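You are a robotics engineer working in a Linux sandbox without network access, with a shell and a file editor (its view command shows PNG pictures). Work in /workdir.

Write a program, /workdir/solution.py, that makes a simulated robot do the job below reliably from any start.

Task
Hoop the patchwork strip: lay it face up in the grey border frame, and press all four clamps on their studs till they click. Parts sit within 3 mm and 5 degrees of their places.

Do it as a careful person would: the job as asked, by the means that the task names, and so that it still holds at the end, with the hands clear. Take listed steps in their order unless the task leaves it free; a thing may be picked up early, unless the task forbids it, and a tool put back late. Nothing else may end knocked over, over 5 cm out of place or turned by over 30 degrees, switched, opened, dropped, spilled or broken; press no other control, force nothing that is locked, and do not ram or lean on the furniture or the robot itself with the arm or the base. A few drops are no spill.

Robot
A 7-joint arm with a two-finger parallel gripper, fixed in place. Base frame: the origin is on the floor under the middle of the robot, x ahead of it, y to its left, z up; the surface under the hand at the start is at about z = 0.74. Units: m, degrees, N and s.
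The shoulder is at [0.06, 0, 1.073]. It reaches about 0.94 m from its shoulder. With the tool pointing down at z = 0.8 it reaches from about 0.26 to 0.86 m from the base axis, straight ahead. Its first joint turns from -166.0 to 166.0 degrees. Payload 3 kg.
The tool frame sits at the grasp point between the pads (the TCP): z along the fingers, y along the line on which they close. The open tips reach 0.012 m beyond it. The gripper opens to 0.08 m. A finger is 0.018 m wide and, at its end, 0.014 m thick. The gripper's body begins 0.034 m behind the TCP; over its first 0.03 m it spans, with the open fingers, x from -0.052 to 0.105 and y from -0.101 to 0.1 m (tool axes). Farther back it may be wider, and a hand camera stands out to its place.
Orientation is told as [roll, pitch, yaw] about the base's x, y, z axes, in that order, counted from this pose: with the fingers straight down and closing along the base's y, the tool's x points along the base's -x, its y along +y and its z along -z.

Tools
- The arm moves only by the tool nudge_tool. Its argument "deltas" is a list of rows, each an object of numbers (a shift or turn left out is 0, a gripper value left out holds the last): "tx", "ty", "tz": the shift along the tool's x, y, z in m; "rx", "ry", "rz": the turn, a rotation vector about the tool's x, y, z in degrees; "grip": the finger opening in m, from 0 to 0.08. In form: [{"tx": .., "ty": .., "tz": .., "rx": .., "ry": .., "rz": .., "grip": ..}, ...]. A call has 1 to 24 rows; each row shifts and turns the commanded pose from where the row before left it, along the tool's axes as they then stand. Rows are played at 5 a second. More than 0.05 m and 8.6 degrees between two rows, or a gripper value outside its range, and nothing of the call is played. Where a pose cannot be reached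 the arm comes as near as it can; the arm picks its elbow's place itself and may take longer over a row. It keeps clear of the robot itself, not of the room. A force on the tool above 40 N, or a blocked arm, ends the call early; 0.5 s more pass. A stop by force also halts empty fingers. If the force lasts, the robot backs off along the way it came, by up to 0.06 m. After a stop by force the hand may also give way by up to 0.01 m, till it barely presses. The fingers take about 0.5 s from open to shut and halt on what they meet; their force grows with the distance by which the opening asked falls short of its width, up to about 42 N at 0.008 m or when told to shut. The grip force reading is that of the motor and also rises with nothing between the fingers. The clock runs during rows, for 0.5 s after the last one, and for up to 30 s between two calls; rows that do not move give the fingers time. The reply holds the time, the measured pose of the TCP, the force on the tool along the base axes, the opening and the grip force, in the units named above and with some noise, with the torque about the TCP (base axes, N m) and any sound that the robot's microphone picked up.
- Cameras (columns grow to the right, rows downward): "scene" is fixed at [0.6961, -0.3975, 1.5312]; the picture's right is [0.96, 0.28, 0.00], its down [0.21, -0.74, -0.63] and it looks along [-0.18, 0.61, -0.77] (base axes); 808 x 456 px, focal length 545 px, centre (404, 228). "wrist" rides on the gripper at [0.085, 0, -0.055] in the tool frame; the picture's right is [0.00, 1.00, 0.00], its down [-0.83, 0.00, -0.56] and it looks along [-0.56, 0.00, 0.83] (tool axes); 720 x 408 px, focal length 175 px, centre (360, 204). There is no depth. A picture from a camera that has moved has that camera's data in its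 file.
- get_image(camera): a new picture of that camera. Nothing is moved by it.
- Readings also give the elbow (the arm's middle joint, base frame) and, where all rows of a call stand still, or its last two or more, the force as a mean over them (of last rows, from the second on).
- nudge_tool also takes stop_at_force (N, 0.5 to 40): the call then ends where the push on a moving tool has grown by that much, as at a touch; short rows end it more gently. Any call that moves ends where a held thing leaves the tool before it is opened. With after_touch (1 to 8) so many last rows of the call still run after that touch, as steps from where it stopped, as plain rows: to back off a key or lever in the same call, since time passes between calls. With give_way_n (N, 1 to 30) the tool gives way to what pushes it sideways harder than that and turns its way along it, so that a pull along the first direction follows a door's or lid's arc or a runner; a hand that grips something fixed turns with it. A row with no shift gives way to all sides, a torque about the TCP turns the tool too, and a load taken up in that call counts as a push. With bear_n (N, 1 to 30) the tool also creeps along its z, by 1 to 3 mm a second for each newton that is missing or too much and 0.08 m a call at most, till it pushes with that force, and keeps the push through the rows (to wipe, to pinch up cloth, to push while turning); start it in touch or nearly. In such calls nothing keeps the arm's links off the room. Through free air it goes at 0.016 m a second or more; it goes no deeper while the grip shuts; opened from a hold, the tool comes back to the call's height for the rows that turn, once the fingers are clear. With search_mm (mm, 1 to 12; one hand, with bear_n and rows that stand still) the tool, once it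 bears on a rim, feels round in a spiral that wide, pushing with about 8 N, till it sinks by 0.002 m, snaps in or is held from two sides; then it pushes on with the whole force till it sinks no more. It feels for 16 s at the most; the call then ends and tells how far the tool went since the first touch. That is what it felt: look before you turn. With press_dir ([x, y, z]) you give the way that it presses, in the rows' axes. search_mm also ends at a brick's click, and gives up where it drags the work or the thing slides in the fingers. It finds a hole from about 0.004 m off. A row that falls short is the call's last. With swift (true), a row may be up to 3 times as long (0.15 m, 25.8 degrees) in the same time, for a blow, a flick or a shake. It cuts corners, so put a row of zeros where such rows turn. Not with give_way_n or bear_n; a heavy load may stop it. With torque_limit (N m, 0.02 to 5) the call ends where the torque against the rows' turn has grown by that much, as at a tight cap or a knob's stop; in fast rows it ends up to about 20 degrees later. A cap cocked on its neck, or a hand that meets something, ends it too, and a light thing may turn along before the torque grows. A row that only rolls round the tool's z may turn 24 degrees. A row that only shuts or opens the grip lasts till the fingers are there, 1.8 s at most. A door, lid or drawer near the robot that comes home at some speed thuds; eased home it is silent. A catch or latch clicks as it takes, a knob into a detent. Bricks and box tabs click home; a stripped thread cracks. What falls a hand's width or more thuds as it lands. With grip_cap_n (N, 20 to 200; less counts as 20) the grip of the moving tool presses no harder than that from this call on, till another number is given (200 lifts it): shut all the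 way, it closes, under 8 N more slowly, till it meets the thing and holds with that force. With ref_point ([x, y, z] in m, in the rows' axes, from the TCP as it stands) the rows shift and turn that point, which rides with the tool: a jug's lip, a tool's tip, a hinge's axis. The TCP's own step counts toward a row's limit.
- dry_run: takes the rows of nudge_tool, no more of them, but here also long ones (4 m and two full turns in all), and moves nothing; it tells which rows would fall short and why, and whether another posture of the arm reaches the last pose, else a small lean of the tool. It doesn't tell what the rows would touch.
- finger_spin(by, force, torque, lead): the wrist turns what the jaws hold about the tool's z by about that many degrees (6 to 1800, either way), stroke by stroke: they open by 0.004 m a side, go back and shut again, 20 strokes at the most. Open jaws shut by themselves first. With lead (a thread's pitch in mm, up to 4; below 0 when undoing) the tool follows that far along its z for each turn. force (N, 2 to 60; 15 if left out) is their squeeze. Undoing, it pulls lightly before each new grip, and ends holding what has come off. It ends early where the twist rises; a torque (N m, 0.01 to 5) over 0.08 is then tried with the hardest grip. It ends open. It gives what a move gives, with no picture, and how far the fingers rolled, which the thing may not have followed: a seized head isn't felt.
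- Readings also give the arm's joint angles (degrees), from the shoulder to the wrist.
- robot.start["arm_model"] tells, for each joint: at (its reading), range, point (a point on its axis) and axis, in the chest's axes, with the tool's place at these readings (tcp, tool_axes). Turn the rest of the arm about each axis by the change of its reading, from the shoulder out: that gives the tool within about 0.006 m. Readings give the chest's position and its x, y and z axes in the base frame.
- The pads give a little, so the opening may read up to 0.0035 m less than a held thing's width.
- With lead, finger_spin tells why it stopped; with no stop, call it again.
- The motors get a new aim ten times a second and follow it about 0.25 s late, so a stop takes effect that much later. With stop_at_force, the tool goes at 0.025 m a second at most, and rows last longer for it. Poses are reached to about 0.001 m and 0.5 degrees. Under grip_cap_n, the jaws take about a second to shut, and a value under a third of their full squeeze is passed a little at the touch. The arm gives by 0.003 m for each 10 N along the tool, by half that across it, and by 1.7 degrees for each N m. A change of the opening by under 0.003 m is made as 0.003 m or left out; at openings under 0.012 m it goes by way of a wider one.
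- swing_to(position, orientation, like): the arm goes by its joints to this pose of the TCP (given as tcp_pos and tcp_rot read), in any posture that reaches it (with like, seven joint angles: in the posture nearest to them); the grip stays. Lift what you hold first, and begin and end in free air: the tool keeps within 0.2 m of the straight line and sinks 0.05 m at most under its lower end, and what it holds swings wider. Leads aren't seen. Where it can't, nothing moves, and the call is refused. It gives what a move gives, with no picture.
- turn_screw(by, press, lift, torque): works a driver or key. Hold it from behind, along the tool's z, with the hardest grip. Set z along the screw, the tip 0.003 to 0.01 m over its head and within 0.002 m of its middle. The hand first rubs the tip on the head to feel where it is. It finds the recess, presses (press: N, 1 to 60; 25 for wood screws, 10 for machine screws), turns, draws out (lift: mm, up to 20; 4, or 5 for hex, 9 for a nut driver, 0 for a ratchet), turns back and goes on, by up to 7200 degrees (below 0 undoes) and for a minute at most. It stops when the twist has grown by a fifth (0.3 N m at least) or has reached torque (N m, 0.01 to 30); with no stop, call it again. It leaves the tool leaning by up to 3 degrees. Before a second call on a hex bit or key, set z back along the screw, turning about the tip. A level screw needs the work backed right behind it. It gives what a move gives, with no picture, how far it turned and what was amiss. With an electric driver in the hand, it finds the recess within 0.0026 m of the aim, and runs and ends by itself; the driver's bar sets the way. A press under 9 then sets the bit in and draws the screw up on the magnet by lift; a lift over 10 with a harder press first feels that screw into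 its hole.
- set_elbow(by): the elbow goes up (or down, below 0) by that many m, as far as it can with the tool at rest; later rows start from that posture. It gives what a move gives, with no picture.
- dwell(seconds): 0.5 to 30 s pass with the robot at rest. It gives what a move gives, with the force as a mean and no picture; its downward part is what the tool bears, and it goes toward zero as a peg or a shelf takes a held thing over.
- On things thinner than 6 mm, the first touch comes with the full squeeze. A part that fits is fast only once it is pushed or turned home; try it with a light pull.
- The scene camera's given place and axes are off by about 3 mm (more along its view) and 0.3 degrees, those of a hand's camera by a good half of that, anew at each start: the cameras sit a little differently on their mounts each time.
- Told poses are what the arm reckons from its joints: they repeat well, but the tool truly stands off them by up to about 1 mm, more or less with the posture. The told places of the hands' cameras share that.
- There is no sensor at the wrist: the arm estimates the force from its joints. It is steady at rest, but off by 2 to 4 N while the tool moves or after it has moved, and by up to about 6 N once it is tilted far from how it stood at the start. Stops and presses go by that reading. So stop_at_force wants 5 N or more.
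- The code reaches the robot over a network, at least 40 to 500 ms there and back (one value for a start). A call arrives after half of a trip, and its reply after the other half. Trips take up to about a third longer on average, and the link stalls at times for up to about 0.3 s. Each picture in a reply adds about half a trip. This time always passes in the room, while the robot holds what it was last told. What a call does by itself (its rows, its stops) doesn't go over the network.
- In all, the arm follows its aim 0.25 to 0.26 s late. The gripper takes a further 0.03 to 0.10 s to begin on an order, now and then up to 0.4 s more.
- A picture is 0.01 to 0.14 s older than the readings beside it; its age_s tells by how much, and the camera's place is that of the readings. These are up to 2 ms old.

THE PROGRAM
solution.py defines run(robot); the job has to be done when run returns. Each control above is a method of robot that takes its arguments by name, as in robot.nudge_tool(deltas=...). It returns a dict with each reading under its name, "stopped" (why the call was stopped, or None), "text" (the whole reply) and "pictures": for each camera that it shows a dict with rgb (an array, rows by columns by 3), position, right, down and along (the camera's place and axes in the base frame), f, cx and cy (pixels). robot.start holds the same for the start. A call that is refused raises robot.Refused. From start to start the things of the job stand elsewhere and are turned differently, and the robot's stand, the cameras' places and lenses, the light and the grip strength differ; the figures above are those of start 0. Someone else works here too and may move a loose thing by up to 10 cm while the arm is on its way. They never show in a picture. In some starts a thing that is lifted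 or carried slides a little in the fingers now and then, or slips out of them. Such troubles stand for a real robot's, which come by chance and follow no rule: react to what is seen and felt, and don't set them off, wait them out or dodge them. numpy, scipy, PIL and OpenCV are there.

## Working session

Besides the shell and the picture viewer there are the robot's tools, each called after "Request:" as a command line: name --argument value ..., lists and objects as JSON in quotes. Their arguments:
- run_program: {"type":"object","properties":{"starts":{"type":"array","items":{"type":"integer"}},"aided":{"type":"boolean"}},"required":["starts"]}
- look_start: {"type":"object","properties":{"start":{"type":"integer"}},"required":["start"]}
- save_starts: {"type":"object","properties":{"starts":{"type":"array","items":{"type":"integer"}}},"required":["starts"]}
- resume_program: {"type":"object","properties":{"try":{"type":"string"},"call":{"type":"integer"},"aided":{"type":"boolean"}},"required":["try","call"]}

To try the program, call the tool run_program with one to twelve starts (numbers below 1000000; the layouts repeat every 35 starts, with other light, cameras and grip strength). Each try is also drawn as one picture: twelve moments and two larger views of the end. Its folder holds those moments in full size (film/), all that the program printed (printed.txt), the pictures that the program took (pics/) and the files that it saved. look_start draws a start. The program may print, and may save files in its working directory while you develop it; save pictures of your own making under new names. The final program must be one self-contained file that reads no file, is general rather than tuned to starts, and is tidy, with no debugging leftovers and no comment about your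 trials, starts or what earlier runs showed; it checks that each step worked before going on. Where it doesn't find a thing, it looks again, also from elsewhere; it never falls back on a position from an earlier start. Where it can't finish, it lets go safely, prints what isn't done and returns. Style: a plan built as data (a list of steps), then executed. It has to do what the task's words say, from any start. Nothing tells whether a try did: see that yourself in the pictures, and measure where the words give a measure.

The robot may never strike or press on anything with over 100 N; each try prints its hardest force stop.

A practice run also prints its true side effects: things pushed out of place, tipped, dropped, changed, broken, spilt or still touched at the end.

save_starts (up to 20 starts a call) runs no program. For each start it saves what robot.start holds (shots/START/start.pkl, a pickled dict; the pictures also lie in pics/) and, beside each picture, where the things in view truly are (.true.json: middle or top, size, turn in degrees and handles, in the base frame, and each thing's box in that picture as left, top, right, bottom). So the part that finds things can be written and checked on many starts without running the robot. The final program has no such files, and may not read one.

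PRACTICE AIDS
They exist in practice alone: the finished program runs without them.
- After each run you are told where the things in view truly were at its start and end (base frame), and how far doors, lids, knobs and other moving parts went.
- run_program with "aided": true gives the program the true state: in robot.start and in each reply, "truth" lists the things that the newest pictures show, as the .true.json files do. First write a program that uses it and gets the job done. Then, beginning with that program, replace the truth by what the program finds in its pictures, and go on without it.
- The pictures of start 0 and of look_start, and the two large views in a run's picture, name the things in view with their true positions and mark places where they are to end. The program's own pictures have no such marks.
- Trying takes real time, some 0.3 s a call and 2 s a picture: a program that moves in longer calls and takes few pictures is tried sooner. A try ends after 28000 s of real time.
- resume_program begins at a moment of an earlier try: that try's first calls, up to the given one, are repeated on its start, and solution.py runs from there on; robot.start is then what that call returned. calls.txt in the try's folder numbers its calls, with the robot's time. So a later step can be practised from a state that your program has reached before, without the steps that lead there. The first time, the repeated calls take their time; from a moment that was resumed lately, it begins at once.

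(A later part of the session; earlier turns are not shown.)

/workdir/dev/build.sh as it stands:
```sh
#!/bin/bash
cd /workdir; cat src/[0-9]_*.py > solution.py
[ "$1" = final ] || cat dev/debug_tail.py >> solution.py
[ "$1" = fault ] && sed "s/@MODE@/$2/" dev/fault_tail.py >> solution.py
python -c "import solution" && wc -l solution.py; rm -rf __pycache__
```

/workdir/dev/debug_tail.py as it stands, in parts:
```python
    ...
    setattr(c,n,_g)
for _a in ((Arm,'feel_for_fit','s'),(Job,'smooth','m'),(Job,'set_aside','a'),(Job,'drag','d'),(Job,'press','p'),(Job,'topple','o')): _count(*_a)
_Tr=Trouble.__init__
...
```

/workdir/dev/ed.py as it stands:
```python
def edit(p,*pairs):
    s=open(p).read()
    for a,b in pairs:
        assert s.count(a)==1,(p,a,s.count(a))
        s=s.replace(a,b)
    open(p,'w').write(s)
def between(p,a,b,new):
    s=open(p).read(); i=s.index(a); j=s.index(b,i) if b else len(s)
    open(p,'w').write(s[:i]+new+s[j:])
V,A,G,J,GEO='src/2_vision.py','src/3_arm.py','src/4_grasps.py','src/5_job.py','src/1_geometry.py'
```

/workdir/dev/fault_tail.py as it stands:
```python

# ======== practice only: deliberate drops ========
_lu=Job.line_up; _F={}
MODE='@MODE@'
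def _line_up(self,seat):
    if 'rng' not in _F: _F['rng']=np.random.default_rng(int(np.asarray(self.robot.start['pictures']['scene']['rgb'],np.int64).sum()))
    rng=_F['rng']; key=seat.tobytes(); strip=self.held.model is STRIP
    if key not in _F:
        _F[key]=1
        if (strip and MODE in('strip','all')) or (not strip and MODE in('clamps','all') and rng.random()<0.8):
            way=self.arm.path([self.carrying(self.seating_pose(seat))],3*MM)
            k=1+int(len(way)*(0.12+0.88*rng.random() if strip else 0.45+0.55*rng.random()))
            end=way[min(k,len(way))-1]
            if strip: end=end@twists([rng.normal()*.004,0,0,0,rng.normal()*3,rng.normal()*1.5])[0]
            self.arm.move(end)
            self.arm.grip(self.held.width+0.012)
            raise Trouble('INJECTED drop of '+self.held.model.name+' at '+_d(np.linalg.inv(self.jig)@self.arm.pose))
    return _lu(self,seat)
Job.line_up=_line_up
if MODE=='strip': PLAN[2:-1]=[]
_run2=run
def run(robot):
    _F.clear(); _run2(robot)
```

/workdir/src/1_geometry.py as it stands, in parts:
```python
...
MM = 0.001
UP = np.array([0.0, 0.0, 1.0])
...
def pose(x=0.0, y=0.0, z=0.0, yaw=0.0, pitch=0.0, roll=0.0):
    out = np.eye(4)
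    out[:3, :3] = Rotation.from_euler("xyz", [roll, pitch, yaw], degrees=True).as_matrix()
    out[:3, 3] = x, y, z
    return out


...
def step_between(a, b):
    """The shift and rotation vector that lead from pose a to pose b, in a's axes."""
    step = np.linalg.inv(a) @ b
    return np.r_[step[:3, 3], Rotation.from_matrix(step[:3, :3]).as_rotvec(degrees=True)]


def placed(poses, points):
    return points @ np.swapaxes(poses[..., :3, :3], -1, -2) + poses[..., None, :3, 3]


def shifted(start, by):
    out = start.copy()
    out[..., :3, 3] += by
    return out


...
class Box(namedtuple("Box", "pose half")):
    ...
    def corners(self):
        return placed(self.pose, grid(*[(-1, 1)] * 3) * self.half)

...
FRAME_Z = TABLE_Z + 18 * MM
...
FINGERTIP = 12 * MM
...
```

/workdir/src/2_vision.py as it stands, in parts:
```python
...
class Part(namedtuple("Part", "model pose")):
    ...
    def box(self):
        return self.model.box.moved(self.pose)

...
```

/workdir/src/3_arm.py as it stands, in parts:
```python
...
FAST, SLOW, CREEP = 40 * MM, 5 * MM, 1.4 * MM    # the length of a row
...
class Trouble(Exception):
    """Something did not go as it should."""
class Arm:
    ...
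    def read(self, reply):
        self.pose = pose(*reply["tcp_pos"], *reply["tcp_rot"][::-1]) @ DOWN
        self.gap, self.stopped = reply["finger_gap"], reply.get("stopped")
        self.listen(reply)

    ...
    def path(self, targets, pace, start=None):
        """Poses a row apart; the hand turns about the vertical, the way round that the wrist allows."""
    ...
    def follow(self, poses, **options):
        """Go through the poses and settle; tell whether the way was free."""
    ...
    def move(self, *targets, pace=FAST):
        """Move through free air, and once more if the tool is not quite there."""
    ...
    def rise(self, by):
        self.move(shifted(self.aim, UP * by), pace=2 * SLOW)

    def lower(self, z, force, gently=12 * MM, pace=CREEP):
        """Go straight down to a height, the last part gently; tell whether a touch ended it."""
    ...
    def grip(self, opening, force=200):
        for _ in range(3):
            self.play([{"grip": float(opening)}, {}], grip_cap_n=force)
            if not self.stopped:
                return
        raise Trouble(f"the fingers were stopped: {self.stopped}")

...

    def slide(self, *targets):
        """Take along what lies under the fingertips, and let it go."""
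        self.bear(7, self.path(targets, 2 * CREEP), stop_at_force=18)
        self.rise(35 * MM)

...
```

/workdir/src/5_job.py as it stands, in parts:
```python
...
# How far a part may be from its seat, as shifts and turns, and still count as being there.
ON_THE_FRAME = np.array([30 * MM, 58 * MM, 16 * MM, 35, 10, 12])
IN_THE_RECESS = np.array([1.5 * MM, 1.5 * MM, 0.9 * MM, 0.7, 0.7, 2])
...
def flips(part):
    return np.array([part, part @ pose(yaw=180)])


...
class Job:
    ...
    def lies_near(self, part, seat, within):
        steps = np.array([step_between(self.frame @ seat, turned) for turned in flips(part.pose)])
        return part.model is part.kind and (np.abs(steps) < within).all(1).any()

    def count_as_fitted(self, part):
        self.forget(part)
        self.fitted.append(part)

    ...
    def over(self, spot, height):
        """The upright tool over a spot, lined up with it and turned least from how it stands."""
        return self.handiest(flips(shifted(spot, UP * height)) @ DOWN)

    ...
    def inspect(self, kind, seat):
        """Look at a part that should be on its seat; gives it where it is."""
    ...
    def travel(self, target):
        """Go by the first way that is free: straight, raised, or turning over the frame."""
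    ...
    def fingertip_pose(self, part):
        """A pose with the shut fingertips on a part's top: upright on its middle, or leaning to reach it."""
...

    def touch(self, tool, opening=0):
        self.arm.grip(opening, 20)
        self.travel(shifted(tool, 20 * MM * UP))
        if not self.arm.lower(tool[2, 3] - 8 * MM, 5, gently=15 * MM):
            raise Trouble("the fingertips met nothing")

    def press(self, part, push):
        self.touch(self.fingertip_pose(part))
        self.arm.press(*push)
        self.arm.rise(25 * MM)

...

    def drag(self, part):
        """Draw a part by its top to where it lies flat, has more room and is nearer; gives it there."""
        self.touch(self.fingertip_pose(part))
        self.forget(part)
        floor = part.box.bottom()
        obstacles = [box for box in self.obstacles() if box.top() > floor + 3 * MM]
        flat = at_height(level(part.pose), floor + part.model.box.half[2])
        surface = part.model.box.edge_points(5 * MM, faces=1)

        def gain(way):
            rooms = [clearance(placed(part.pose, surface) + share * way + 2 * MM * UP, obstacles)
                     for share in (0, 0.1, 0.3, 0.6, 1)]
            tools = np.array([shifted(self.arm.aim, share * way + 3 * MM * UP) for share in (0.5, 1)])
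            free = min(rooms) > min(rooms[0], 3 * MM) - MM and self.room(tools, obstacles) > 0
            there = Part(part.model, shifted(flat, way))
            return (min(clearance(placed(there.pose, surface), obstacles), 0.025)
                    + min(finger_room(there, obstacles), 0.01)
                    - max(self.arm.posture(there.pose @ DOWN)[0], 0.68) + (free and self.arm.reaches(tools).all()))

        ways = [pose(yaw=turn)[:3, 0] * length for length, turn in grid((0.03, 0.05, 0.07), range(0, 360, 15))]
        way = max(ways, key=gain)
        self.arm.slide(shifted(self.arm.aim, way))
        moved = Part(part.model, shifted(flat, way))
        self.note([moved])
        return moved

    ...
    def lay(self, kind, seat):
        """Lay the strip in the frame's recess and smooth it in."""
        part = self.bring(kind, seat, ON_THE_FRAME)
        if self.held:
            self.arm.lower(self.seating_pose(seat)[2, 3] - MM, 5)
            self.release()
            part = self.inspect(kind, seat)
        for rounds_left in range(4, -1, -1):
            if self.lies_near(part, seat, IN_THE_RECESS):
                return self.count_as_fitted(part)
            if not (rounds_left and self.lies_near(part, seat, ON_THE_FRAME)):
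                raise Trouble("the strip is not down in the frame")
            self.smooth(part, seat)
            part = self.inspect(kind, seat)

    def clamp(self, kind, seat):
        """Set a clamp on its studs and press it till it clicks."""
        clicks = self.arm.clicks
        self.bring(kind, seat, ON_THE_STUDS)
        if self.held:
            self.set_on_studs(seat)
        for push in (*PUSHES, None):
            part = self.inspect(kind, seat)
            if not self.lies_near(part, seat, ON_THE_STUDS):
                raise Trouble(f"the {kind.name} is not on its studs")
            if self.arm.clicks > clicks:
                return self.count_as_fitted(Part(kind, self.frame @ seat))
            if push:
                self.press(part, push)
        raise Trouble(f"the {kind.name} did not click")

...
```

```bash
cd /workdir; cat > /tmp/e7.py <<'EOF'
exec(open('dev/ed.py').read())
between(J,"    def touch(self","    def drag(",'''    def touch(self, part):
        tool = self.fingertip_pose(part)
        self.arm.grip(0, 20)
        self.travel(shifted(tool, 20 * MM * UP))
        if not self.arm.lower(tool[2, 3] - 8 * MM, 5, gently=15 * MM):
            raise Trouble(f"the fingertips missed the {part.model.name}")

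    def press(self, part, push):
        self.touch(part)
        self.arm.press(*push)
        self.arm.rise(25 * MM)

    def draw_in(self, strip):
        """Draw the strip lengthwise by its top, a little past its place: it lags, and the recess stops it."""
        off = step_between(self.frame, strip.pose)[0]
        self.touch(strip)
        self.arm.slide(shifted(self.arm.aim, -self.frame[:3, 0] * (off + 3 * MM * np.sign(off))))

    def push_in(self, strip):
        """Push in the long edge of the strip that stands out, with the fingers between the studs."""
        side = max(flips(self.frame), key=lambda turned: step_between(turned, strip.pose)[1]) @ pose(yaw=90)
        edge = placed(np.linalg.inv(side), strip.box.corners())[:, 0].max()
        self.arm.grip(0.038)
        self.travel(self.over(side @ pose(edge + 13 * MM), FINGERTIP + 25 * MM))
        if not self.arm.lower(FRAME_Z + FINGERTIP + MM, 6):
            way = side[:3, 0] * (strip.model.box.half[1] - edge - 5 * MM)
            self.arm.follow(self.arm.path([shifted(self.arm.aim, way)], 2 * CREEP), stop_at_force=8)
            self.arm.move(shifted(self.arm.aim, side[:3, 0] * 3 * MM))
        self.arm.rise(25 * MM)

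''')
edit(J,("self.touch(self.fingertip_pose(part))\n        self.forget","self.touch(part)\n        self.forget"),
("ON_THE_FRAME = np.array([30 * MM, 58 * MM, 16 * MM, 35, 10, 12])","ON_THE_FRAME = np.array([30 * MM, 35 * MM, 16 * MM, 35, 10, 15])"))
between(J,"        for rounds_left in","    def clamp(",'''        for stroke in (*[self.draw_in, self.push_in] * 3, None):
            if self.lies_near(part, seat, IN_THE_RECESS):
                return self.count_as_fitted(part)
            if not (stroke and self.lies_near(part, seat, ON_THE_FRAME)):
                raise Trouble("the strip is not down in the frame")
            stroke(part)
            part = self.inspect(kind, seat)

''')
edit(J,('''"""Lay the strip in the frame's recess and smooth it in."""''','''"""Lay the strip in the frame's recess, and work it in if it lies on the rim or the studs."""'''))
edit(A,("""    def slide(self, *targets):
""","""    def slide(self, way):
"""),("self.path(targets, 2 * CREEP)","self.path([shifted(self.aim, way)], 2 * CREEP)"))
edit(J,("self.arm.slide(shifted(self.arm.aim, -self.frame[:3, 0] * (off + 3 * MM * np.sign(off))))","self.arm.slide(-self.frame[:3, 0] * (off + 3 * MM * np.sign(off)))"),("self.arm.slide(shifted(self.arm.aim, way))","self.arm.slide(way)"))
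edit('dev/debug_tail.py',("(Job,'smooth','m')","(Job,'draw_in','m'),(Job,'push_in','m')"))
edit('dev/fault_tail.py',("0.12+0.88*rng.random() if strip","0.6+0.4*rng.random() if strip"))
EOF
python /tmp/e7.py; dev/build.sh fault strip
```

```text
1409 solution.py
```

Request:
run_program --starts '[60,62,63,64,58,56]'

```text
start 60: the program ran to its end; ended at 70 s after 36 calls; force stops 0; side effects: none; picture: runs/018_start60/film.png
truly, at the start (base frame, m): patchwork strip middle [0.803, 0.287, 0.766], turned -90.0 degrees; long frame clamp middle [0.572, 0.463, 0.747], turned -166.0 degrees; long frame clamp middle [0.559, 0.118, 0.747], turned -41.0 degrees; short frame clamp middle [0.553, 0.37, 0.747], turned 5.0 degrees; short frame clamp middle [0.903, 0.146, 0.747], turned 97.0 degrees; border frame middle [0.663, 0.287, 0.758], turned -90.0 degrees; thumb nut middle [0.63, -0.043, 0.762], turned -90.0 degrees; number ring middle [0.682, -0.043, 0.76], turned -90.0 degrees; parts board middle [0.708, -0.043, 0.752], turned 0.0 degrees; tension spring middle [0.734, -0.043, 0.766], turned -90.0 degrees
truly, at the end (base frame, m): patchwork strip middle [0.663, 0.286, 0.756], turned -90.0 degrees; long frame clamp middle [0.572, 0.463, 0.747], turned -166.0 degrees; long frame clamp middle [0.559, 0.118, 0.747], turned -41.0 degrees; short frame clamp middle [0.553, 0.37, 0.747], turned 5.0 degrees; short frame clamp middle [0.903, 0.146, 0.747], turned 97.0 degrees; border frame middle [0.663, 0.286, 0.758], turned -90.0 degrees; tension spring middle [0.734, -0.043, 0.766], turned -90.0 degrees; parts board middle [0.708, -0.043, 0.752], turned 0.0 degrees; spring cup middle [0.786, -0.043, 0.76], turned -90.0 degrees
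!!!!! 25.6 INJECTED drop of strip at (15.0,4.9,30.3) y2.5 t6.2
!!! clicks 0 pops 0 searches 0 smooth 2 aside 0 drag 0 tip-press 0 topple 0
The strip is hooped.

start 62: the program ran to its end; ended at 176 s after 88 calls; force stops 0; side effects: none; picture: runs/018_start62/film.png
truly, at the start (base frame, m): patchwork strip middle [0.753, 0.187, 0.766], turned -90.0 degrees; long frame clamp middle [0.615, 0.383, 0.747], turned -3.0 degrees; long frame clamp middle [0.475, 0.115, 0.747], turned -46.0 degrees; short frame clamp middle [0.543, 0.485, 0.747], turned -8.0 degrees; short frame clamp middle [0.618, 0.031, 0.747], turned 104.0 degrees; thumb nut middle [0.58, -0.143, 0.762], turned -90.0 degrees; number ring middle [0.632, -0.143, 0.76], turned -90.0 degrees; parts board middle [0.658, -0.143, 0.752], turned 0.0 degrees; tension spring middle [0.684, -0.143, 0.766], turned -90.0 degrees; tensioner block middle [0.648, -0.283, 0.788], turned -90.0 degrees; spring cup middle [0.736, -0.143, 0.76], turned -90.0 degrees; scrap tray middle [0.598, -0.433, 0.749], turned -90.0 degrees; rusty disc middle [0.758, -0.293, 0.742], turned -90.0 degrees; border frame middle [0.613, 0.187, 0.758], turned -90.0 degrees; spare disc holder middle [0.718, -0.423, 0.752], turned -90.0 degrees
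truly, at the end (base frame, m): patchwork strip middle [0.613, 0.187, 0.756], turned -90.0 degrees; long frame clamp middle [0.615, 0.383, 0.747], turned -3.0 degrees; long frame clamp middle [0.475, 0.115, 0.747], turned -46.0 degrees; short frame clamp middle [0.543, 0.485, 0.747], turned -8.0 degrees; short frame clamp middle [0.618, 0.031, 0.747], turned 104.0 degrees; border frame middle [0.614, 0.186, 0.758], turned -90.0 degrees; number ring middle [0.632, -0.143, 0.76], turned -90.0 degrees; thumb nut middle [0.58, -0.143, 0.762], turned -90.0 degrees; tension spring middle [0.684, -0.143, 0.766], turned -90.0 degrees; parts board middle [0.658, -0.143, 0.752], turned 0.0 degrees; spring cup middle [0.736, -0.143, 0.76], turned -90.0 degrees
!!!!! 27.1 INJECTED drop of strip at (-1.5,48.6,30.3) y-1.2 t1.0
!!!!! 73.2 the arm was stopped: stopped in row 5: the held thing left the tool; the commanded pose is now the measured one
!!!!! 88.6 the fingers met something on the way to the strip
!!!!! 103.2 the arm was stopped: stopped in row 5: the held thing left the tool; the commanded pose is now the measured one
!!! clicks 0 pops 0 searches 0 smooth 1 aside 1 drag 1 tip-press 0 topple 0
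The strip is hooped.

start 63: the program ran to its end; ended at 88 s after 46 calls; force stops 0; side effects: none; picture: runs/018_start63/film.png
truly, at the start (base frame, m): patchwork strip middle [0.753, 0.087, 0.766], turned -90.0 degrees; long frame clamp middle [0.567, 0.336, 0.747], turned -172.0 degrees; long frame clamp middle [0.58, -0.066, 0.747], turned -167.0 degrees; short frame clamp middle [0.468, 0.114, 0.747], turned 74.0 degrees; short frame clamp middle [0.834, 0.059, 0.747], turned 164.0 degrees
truly, at the end (base frame, m): patchwork strip middle [0.613, 0.087, 0.756], turned -90.0 degrees; long frame clamp middle [0.567, 0.336, 0.747], turned -172.0 degrees; long frame clamp middle [0.58, -0.066, 0.747], turned -167.0 degrees; short frame clamp middle [0.468, 0.114, 0.747], turned 74.0 degrees; short frame clamp middle [0.834, 0.059, 0.747], turned 164.0 degrees; border frame middle [0.613, 0.086, 0.758], turned -90.0 degrees; parts board middle [0.658, -0.243, 0.752], turned 0.0 degrees
!!!!! 27.9 INJECTED drop of strip at (-5.3,8.9,30.1) y178.6 t0.3
!!! clicks 0 pops 0 searches 0 smooth 3 aside 0 drag 0 tip-press 0 topple 0
The strip is hooped.

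start 64: the program ran to its end; ended at 69 s after 38 calls; force stops 0; side effects: none; picture: runs/018_start64/film.png
truly, at the start (base frame, m): patchwork strip middle [0.753, 0.187, 0.766], turned -90.0 degrees; long frame clamp middle [0.633, 0.409, 0.747], turned -66.0 degrees; long frame clamp middle [0.444, 0.283, 0.747], turned 82.0 degrees; short frame clamp middle [0.514, 0.288, 0.747], turned -45.0 degrees; short frame clamp middle [0.589, 0.028, 0.747], turned -38.0 degrees; border frame middle [0.613, 0.187, 0.758], turned -90.0 degrees
truly, at the end (base frame, m): patchwork strip middle [0.613, 0.186, 0.756], turned -90.0 degrees; long frame clamp middle [0.633, 0.409, 0.747], turned -66.0 degrees; long frame clamp middle [0.444, 0.283, 0.747], turned 82.0 degrees; short frame clamp middle [0.514, 0.288, 0.747], turned -45.0 degrees; short frame clamp middle [0.589, 0.028, 0.747], turned -38.0 degrees; border frame middle [0.613, 0.187, 0.758], turned -90.0 degrees; number ring middle [0.632, -0.143, 0.76], turned -90.0 degrees; thumb nut middle [0.58, -0.143, 0.762], turned -90.0 degrees; tension spring middle [0.684, -0.143, 0.766], turned -90.0 degrees; parts board middle [0.658, -0.143, 0.752], turned 0.0 degrees; spring cup middle [0.736, -0.143, 0.76], turned -90.0 degrees
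!!!!! 24.8 INJECTED drop of strip at (-1.5,15.1,30.5) y-0.7 t0.4
!!! clicks 0 pops 0 searches 0 smooth 2 aside 0 drag 0 tip-press 0 topple 0
The strip is hooped.

start 58: the program ran to its end; ended at 211 s after 104 calls; force stops 1, the hardest at 40 N; side effects: none; picture: runs/018_start58/film.png
truly, at the start (base frame, m): patchwork strip middle [0.753, -0.113, 0.766], turned -90.0 degrees; long frame clamp middle [0.818, 0.131, 0.747], turned 151.0 degrees; long frame clamp middle [0.44, -0.259, 0.747], turned -69.0 degrees; short frame clamp middle [0.6, 0.045, 0.747], turned 163.0 degrees; short frame clamp middle [0.728, -0.342, 0.747], turned 91.0 degrees; border frame middle [0.613, -0.113, 0.758], turned -90.0 degrees; thumb nut middle [0.58, -0.443, 0.762], turned -90.0 degrees; number ring middle [0.632, -0.443, 0.76], turned -90.0 degrees; parts board middle [0.658, -0.443, 0.752], turned 0.0 degrees; tension spring middle [0.684, -0.443, 0.766], turned -90.0 degrees
truly, at the end (base frame, m): patchwork strip middle [0.614, -0.112, 0.756], turned -90.0 degrees; long frame clamp middle [0.818, 0.131, 0.747], turned 151.0 degrees; long frame clamp middle [0.44, -0.259, 0.747], turned -69.0 degrees; short frame clamp middle [0.6, 0.045, 0.747], turned 163.0 degrees; short frame clamp middle [0.728, -0.342, 0.747], turned 91.0 degrees; border frame middle [0.614, -0.112, 0.758], turned -90.0 degrees; parts board middle [0.658, -0.443, 0.752], turned 0.0 degrees; spring cup middle [0.736, -0.443, 0.76], turned -90.0 degrees
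!!!!! 26.5 INJECTED drop of strip at (-6.6,47.8,30.7) y-177.9 t1.5
!!! clicks 0 pops 0 searches 0 smooth 4 aside 1 drag 2 tip-press 0 topple 0
The strip is hooped.

start 56: the program ran to its end; ended at 149 s after 73 calls; force stops 0; side effects: none; picture: runs/018_start56/film.png
truly, at the start (base frame, m): patchwork strip middle [0.753, 0.187, 0.766], turned -90.0 degrees; long frame clamp middle [0.697, -0.033, 0.747], turned -106.0 degrees; long frame clamp middle [0.501, -0.032, 0.747], turned 50.0 degrees; short frame clamp middle [0.68, 0.45, 0.747], turned 8.0 degrees; short frame clamp middle [0.844, 0.033, 0.747], turned 126.0 degrees; thumb nut middle [0.58, -0.143, 0.762], turned -90.0 degrees; number ring middle [0.632, -0.143, 0.76], turned -90.0 degrees; tension spring middle [0.684, -0.143, 0.766], turned -90.0 degrees; parts board middle [0.658, -0.143, 0.752], turned 0.0 degrees; tensioner block middle [0.648, -0.283, 0.788], turned -90.0 degrees; spring cup middle [0.736, -0.143, 0.76], turned -90.0 degrees; scrap tray middle [0.598, -0.433, 0.749], turned -90.0 degrees; rusty disc middle [0.758, -0.293, 0.742], turned -90.0 degrees
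truly, at the end (base frame, m): patchwork strip middle [0.614, 0.187, 0.756], turned -90.0 degrees; long frame clamp middle [0.697, -0.033, 0.747], turned -106.0 degrees; long frame clamp middle [0.501, -0.032, 0.747], turned 50.0 degrees; short frame clamp middle [0.68, 0.45, 0.747], turned 8.0 degrees; short frame clamp middle [0.844, 0.033, 0.747], turned 126.0 degrees; border frame middle [0.613, 0.187, 0.758], turned -90.0 degrees; parts board middle [0.658, -0.143, 0.752], turned 0.0 degrees; spring cup middle [0.736, -0.143, 0.76], turned -90.0 degrees
!!!!! 27.9 INJECTED drop of strip at (-3.5,47.5,30.2) y2.2 t0.9
!!! clicks 0 pops 0 searches 0 smooth 2 aside 1 drag 1 tip-press 0 topple 0
The strip is hooped.
```

```bash
cd /workdir; for s in 60 62 63 64 58 56; do echo "== $s"; grep 'MEASURED\|INSPECT\|stopped\|!!!!!\|push_in/follow' runs/018_start$s/log.txt | tail -n +3 | cut -c1-180; done
```

```text
== 60
   MEASURED strip (-0.4,4.2,4.1) y1.9 t11.8
   INSPECT strip [0.2, 3.9, 5.42, 11.16, 0.28, 1.81]
59.6 lay/push_in/follow n6 [8] [0.6984, 0.2856, 0.7712] [0.0, 0.4, -0.4] e[-1.0, -0.9, 0.2]/0.4 F[0.0, 0.8, -0.7] g0.0381/0.2 
   INSPECT strip [0.38, -0.13, 0.05, -0.05, -0.02, -0.38]
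== 62
   MEASURED strip (-0.5,53.7,3.0) y-180.0 t21.6
   MEASURED strip (-52.3,87.2,-7.2) y0.1 t0.1
73.2 pick/rise/move/follow n6  [0.7012, 0.2983, 0.7932] [-0.2, 39.5, 89.8] e[0.6, 0.2, 0.2]/0.4 F[2.0, 1.1, 0.4] g0.0508/0.0 stopped in row 5: the held thing left the tool; the com
!!!!! 73.2 the arm was stopped: stopped in row 5: the held thing left the tool; the commanded pose is now the measured one
lay the strip in the frame: the arm was stopped: stopped in row 5: the held thing left the tool; the commanded pose is now the measured one
   MEASURED strip (-53.4,87.3,-7.3) y179.9 t0.1
!!!!! 88.6 the fingers met something on the way to the strip
   MEASURED strip (-53.3,87.3,-7.1) y179.9 t0.1
103.2 pick/rise/move/follow n5  [0.7012, 0.2984, 0.7934] [0.5, 30.0, 90.2] e[0.4, 0.9, -0.8]/0.5 F[0.3, 0.5, 0.9] g0.0509/0.0 stopped in row 5: the held thing left the tool; the co
!!!!! 103.2 the arm was stopped: stopped in row 5: the held thing left the tool; the commanded pose is now the measured one
lay the strip in the frame: the arm was stopped: stopped in row 5: the held thing left the tool; the commanded pose is now the measured one
   MEASURED strip (-54.9,86.5,-7.3) y-179.9 t0.1
   MEASURED strip (-0.7,140.2,9.0) y-0.1 t0.1
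   INSPECT strip [-1.3, -0.88, 3.3, 0.01, 0.04, -0.05]
   INSPECT strip [-0.34, -0.42, 0.23, 0.03, 0.06, -0.04]
== 63
   MEASURED strip (-5.8,9.1,8.6) y179.0 t10.7
   INSPECT strip [-2.54, 8.78, 6.96, 11.05, 0.94, -1.13]
63.1 lay/push_in/follow n8 [8] [0.648, 0.0868, 0.7709] [-0.2, -0.4, 0.4] e[-0.4, 0.2, -0.1]/0.5 F[-0.6, 0.0, 0.7] g0.0379/0.0 
   INSPECT strip [-1.49, -0.5, 1.48, -0.06, 1.12, -0.18]
   INSPECT strip [-0.04, 0.08, 0.01, -0.06, 0.06, -0.06]
== 64
   MEASURED strip (-1.5,13.4,6.2) y0.1 t13.0
   MEASURED strip (1.4,13.0,5.0) y-0.7 t13.7
   INSPECT strip [1.41, 13.0, 6.46, 13.71, -0.06, -0.74]
59.5 lay/push_in/follow n9 [8] [0.6481, 0.187, 0.7713] [0.1, 0.0, -0.2] e[-0.0, -0.0, 0.3]/0.1 F[1.4, 0.5, 1.4] g0.038/0.1 
   INSPECT strip [0.76, 0.2, 0.03, -0.09, -0.05, -0.19]
== 58
   MEASURED strip (-7.0,53.5,2.8) y0.3 t21.7
   MEASURED strip (-46.2,82.1,-3.1) y0.6 t9.0
   MEASURED strip (-46.1,82.4,-3.5) y0.6 t8.9
   MEASURED strip (-62.1,90.0,-7.5) y1.1 t0.1
   MEASURED strip (-0.7,139.7,8.4) y0.1 t0.0
   INSPECT strip [-0.58, -1.19, 1.61, -3.19, -0.05, -0.43]
   INSPECT strip [0.56, -0.86, 1.59, -3.08, -0.06, -0.36]
167.4 lay/push_in/follow n5 [8] [0.5742, -0.1145, 0.7705] [-0.1, 0.3, 0.0] e[-3.8, -0.5, -0.5]/0.3 F[1.7, 2.4, 2.2] g0.038/0.1 stopped in row 4: the force on the tool passed its li
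   INSPECT strip [0.54, -0.86, 1.45, -3.22, 0.06, -0.47]
   INSPECT strip [0.08, -0.46, 1.54, -3.09, 0.15, -0.46]
198.7 lay/push_in/follow n5 [8] [0.5776, -0.1122, 0.771] [0.3, 0.0, 0.0] e[-0.1, -0.0, 0.0]/0.3 F[0.6, 1.5, 1.4] g0.038/0.1 
   INSPECT strip [0.26, 0.14, -0.09, 0.01, 0.06, -0.45]
== 56
   MEASURED strip (-4.5,53.3,2.7) y0.4 t21.8
   MEASURED strip (-56.3,90.5,-7.6) y0.2 t0.2
   MEASURED strip (-1.0,140.5,8.4) y0.4 t0.2
   INSPECT strip [-0.13, 1.08, 1.46, 3.49, 0.29, 0.29]
   INSPECT strip [0.25, 1.13, 1.57, 3.14, 0.42, 0.4]
138.4 lay/push_in/follow n5 [8] [0.6496, 0.1865, 0.7707] [0.1, 0.4, 0.2] e[-0.2, -0.1, -0.3]/0.4 F[2.0, -0.4, 0.4] g0.038/0.1 
   INSPECT strip [0.27, 0.28, -0.08, 0.15, 0.31, 0.16]
```

```bash
cd /workdir; for s in 018_start62 018_start58 018_start56 017_start62; do echo "== $s"; grep ' frame (\|line_up/measure_held\|INSPECT\|lay/lower\|release/grip' runs/$s/log.txt | grep -v search | cut -c1-190 | head -12; done
```

```text
== 018_start62
   pic2 find_jig frame (612.9,185.7,760.5) y-90.1 t0.0 sup 0.93 moved [-0.1, -2.3, 2.5, -0.0, 0.0, -1.1]
   pic3 find_jig frame (614.0,186.0,760.8) y-90.1 t0.0 sup 0.80 moved [-3.5, 0.2, 2.8, 0.0, 0.0, -0.9]
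28.4 recover/release/grip n2 [200] [0.6618, 0.1878, 0.7883] [-0.2, 1.0, 88.7] e[0.6, -0.0, -0.2]/0.3 F[1.0, 1.3, -1.0] g0.0632/0.0 
74.4 recover/release/grip n2 [200] [0.7011, 0.2982, 0.7931] [-0.2, 39.6, 89.8] e[-0.1, -0.1, -0.1]/0.1 F[1.5, 0.9, 0.7] g0.0628/0.0 
104.5 recover/release/grip n2 [200] [0.7013, 0.2984, 0.7936] [0.5, 30.0, 90.2] e[0.1, 0.0, 0.2]/0.0 F[0.4, 0.6, 1.2] g0.0628/0.1 
128.5 bring/set_aside/release/grip n2 [200] [0.7542, 0.2455, 0.7765] [0.3, 30.3, 89.8] e[0.5, 0.6, -0.9]/0.1 F[0.1, 1.3, 0.3] g0.0632/0.1 
   pic14 lay/bring/line_up/measure_held strip (613.2,186.7,779.7) y-90.1 t0.3 sup 1.00 moved [0.0, -0.7, -0.1, 0.3, -0.0, -0.1]
   pic14 lay/bring/line_up/measure_frame frame (612.5,186.3,758.0) y-90.4 t0.0 sup 0.82 moved [0.1, -0.7, 0.0, -0.0, -0.0, -0.3]
152.5 lay/lower/follow n12 [5] [0.6136, 0.188, 0.7709] [0.5, -0.2, 90.0] e[0.3, 0.8, 6.6]/0.4 F[2.3, -0.5, -0.4] g0.0544/12.2 TOUCH8
153.8 lay/release/grip n2 [200] [0.6136, 0.1879, 0.7709] [0.5, -0.2, 90.0] e[0.3, 0.7, 0.0]/0.4 F[2.4, -0.3, -0.6] g0.0634/0.2 
   pic15 lay/inspect/measure_frame frame (613.8,185.6,758.2) y-90.1 t0.1 sup 0.81 moved [0.8, 0.5, 0.2, -0.0, 0.1, 0.0]
   INSPECT strip [-1.3, -0.88, 3.3, 0.01, 0.04, -0.05]
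== 018_start58
   pic2 find_jig frame (613.8,-113.6,758.3) y-90.0 t0.2 sup 0.87 moved [-1.5, -0.9, 0.3, -0.0, 0.2, 1.4]
   pic3 find_jig frame (611.7,-113.9,758.2) y-90.0 t0.1 sup 0.80 moved [-2.2, 0.5, 0.2, -0.0, 0.1, -0.4]
27.7 recover/release/grip n2 [200] [0.6604, -0.106, 0.7887] [-0.2, -1.5, -87.9] e[-0.1, 0.2, 0.1]/0.2 F[-0.5, 0.8, 1.9] g0.0635/0.0 
111.1 bring/set_aside/release/grip n2 [200] [0.7529, -0.0594, 0.7773] [-0.3, 0.1, -90.1] e[-0.3, 0.1, 0.0]/0.3 F[0.0, 1.7, 2.8] g0.0635/0.0 
   pic13 lay/bring/line_up/measure_held strip (612.3,-112.8,779.4) y-89.9 t0.1 sup 1.00 moved [0.0, -0.5, 0.2, 0.5, 0.1, 0.2]
   pic13 lay/bring/line_up/measure_frame frame (611.5,-112.3,758.1) y-90.2 t0.1 sup 0.89 moved [-0.4, -1.1, 0.1, 0.0, 0.1, -0.3]
135.7 lay/lower/follow n12 [5] [0.6126, -0.112, 0.7706] [-0.4, 0.2, -90.6] e[0.5, 0.3, 6.2]/0.2 F[1.3, 0.3, 2.0] g0.0543/10.0 TOUCH9
137.0 lay/release/grip n2 [200] [0.6125, -0.1119, 0.7707] [-0.5, 0.3, -90.6] e[0.4, 0.4, 0.1]/0.3 F[0.2, -0.2, 2.2] g0.0633/0.0 
   pic14 lay/inspect/measure_frame frame (613.3,-112.8,757.9) y-90.0 t0.1 sup 0.81 moved [0.1, 0.8, -0.1, 0.0, 0.1, -0.0]
   INSPECT strip [-0.58, -1.19, 1.61, -3.19, -0.05, -0.43]
   pic15 lay/inspect/measure_frame frame (613.5,-113.6,758.0) y-90.0 t0.1 sup 0.75 moved [1.0, 0.9, -0.0, 0.0, 0.1, -0.0]
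   INSPECT strip [0.56, -0.86, 1.59, -3.08, -0.06, -0.36]
== 018_start56
   pic2 find_jig frame (613.7,187.4,757.9) y-90.0 t0.1 sup 0.85 moved [-2.0, -1.0, -0.1, -0.0, -0.1, 0.6]
   pic3 find_jig frame (613.2,187.4,757.8) y-90.0 t0.2 sup 0.82 moved [-1.4, 0.7, -0.2, 0.1, 0.2, -0.4]
29.3 recover/release/grip n2 [200] [0.661, 0.1907, 0.7882] [0.0, -0.9, 92.2] e[0.2, -0.2, -0.3]/0.2 F[0.2, 0.4, -1.0] g0.0632/0.0 
83.3 bring/set_aside/release/grip n2 [200] [0.7529, 0.2471, 0.7791] [-0.1, 29.9, 90.5] e[-0.0, 0.6, 0.1]/0.6 F[0.7, 0.7, 0.7] g0.0632/0.0 
   pic11 lay/bring/line_up/measure_held strip (613.4,187.0,779.3) y-89.5 t0.3 sup 1.00 moved [-0.3, 0.3, 0.1, -0.3, -0.1, -0.1]
   pic11 lay/bring/line_up/measure_frame frame (613.8,187.9,757.8) y-90.1 t0.1 sup 0.86 moved [-0.7, 0.3, -0.2, 0.1, 0.0, -0.2]
107.4 lay/lower/follow n12 [5] [0.6138, 0.189, 0.7706] [-0.4, 0.1, 90.3] e[0.4, 0.5, 5.8]/0.3 F[1.3, 0.7, 0.6] g0.0541/15.2 TOUCH8
108.8 lay/release/grip n2 [200] [0.6137, 0.189, 0.7707] [-0.4, 0.1, 90.3] e[0.3, 0.5, 0.1]/0.3 F[1.8, 1.1, 0.2] g0.0632/0.0 
   pic12 lay/inspect/measure_frame frame (613.3,187.9,758.0) y-90.1 t0.1 sup 0.80 moved [-0.7, -0.2, -0.0, 0.0, 0.1, -0.1]
   INSPECT strip [-0.13, 1.08, 1.46, 3.49, 0.29, 0.29]
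   pic13 lay/inspect/measure_frame frame (614.3,186.6,757.8) y-90.0 t0.1 sup 0.86 moved [0.6, 0.9, -0.2, 0.0, 0.1, 0.0]
   INSPECT strip [0.25, 1.13, 1.57, 3.14, 0.42, 0.4]
== 017_start62
   pic2 find_jig frame (612.8,185.7,760.5) y-90.1 t0.1 sup 0.83 moved [-0.4, -2.5, 2.5, -0.1, 0.0, 0.6]
   pic3 find_jig frame (613.9,186.0,760.9) y-90.0 t0.0 sup 0.83 moved [-3.6, 0.1, 2.9, 0.0, 0.0, -0.8]
27.5 recover/release/grip n2 [200] [0.721, 0.1874, 0.7877] [0.0, 1.1, 88.5] e[0.5, -0.1, -0.6]/0.1 F[0.2, 0.1, 0.8] g0.0632/0.0 
87.8 bring/set_aside/release/grip n2 [200] [0.7532, 0.1233, 0.7766] [-0.3, 39.7, -89.8] e[-0.2, -1.0, -0.1]/0.3 F[-0.5, 0.7, 0.4] g0.0634/0.1 
   pic11 lay/bring/line_up/measure_held strip (612.7,186.2,779.4) y-89.9 t0.1 sup 1.00 moved [-0.3, -0.3, 0.3, 0.1, -0.1, 0.0]
   pic11 lay/bring/line_up/measure_frame frame (613.1,186.4,758.0) y-90.1 t0.0 sup 0.82 moved [0.0, -0.1, 0.0, 0.0, -0.0, -0.0]
116.3 lay/lower/follow n12 [5] [0.6139, 0.1852, 0.7708] [0.2, 0.3, 90.1] e[0.4, -0.6, 7.4]/0.3 F[-0.7, 0.1, 1.8] g0.0544/12.9 TOUCH8
117.7 lay/release/grip n2 [200] [0.6139, 0.1852, 0.7708] [0.2, 0.3, 90.1] e[0.4, -0.6, 0.0]/0.3 F[-0.9, 0.6, 1.1] g0.0632/0.1 
   pic12 lay/inspect/measure_frame frame (613.9,186.6,758.1) y-90.1 t0.1 sup 0.83 moved [-0.2, 0.7, 0.1, -0.0, 0.1, 0.0]
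   INSPECT strip [0.82, -0.7, 1.77, -3.09, 0.07, 0.14]
   pic13 lay/inspect/measure_frame frame (614.0,185.9,758.3) y-90.1 t0.1 sup 0.75 moved [0.5, 0.8, 0.3, -0.0, 0.1, -0.0]
   INSPECT strip [1.23, 0.75, 0.16, 0.11, 0.05, 0.04]
```

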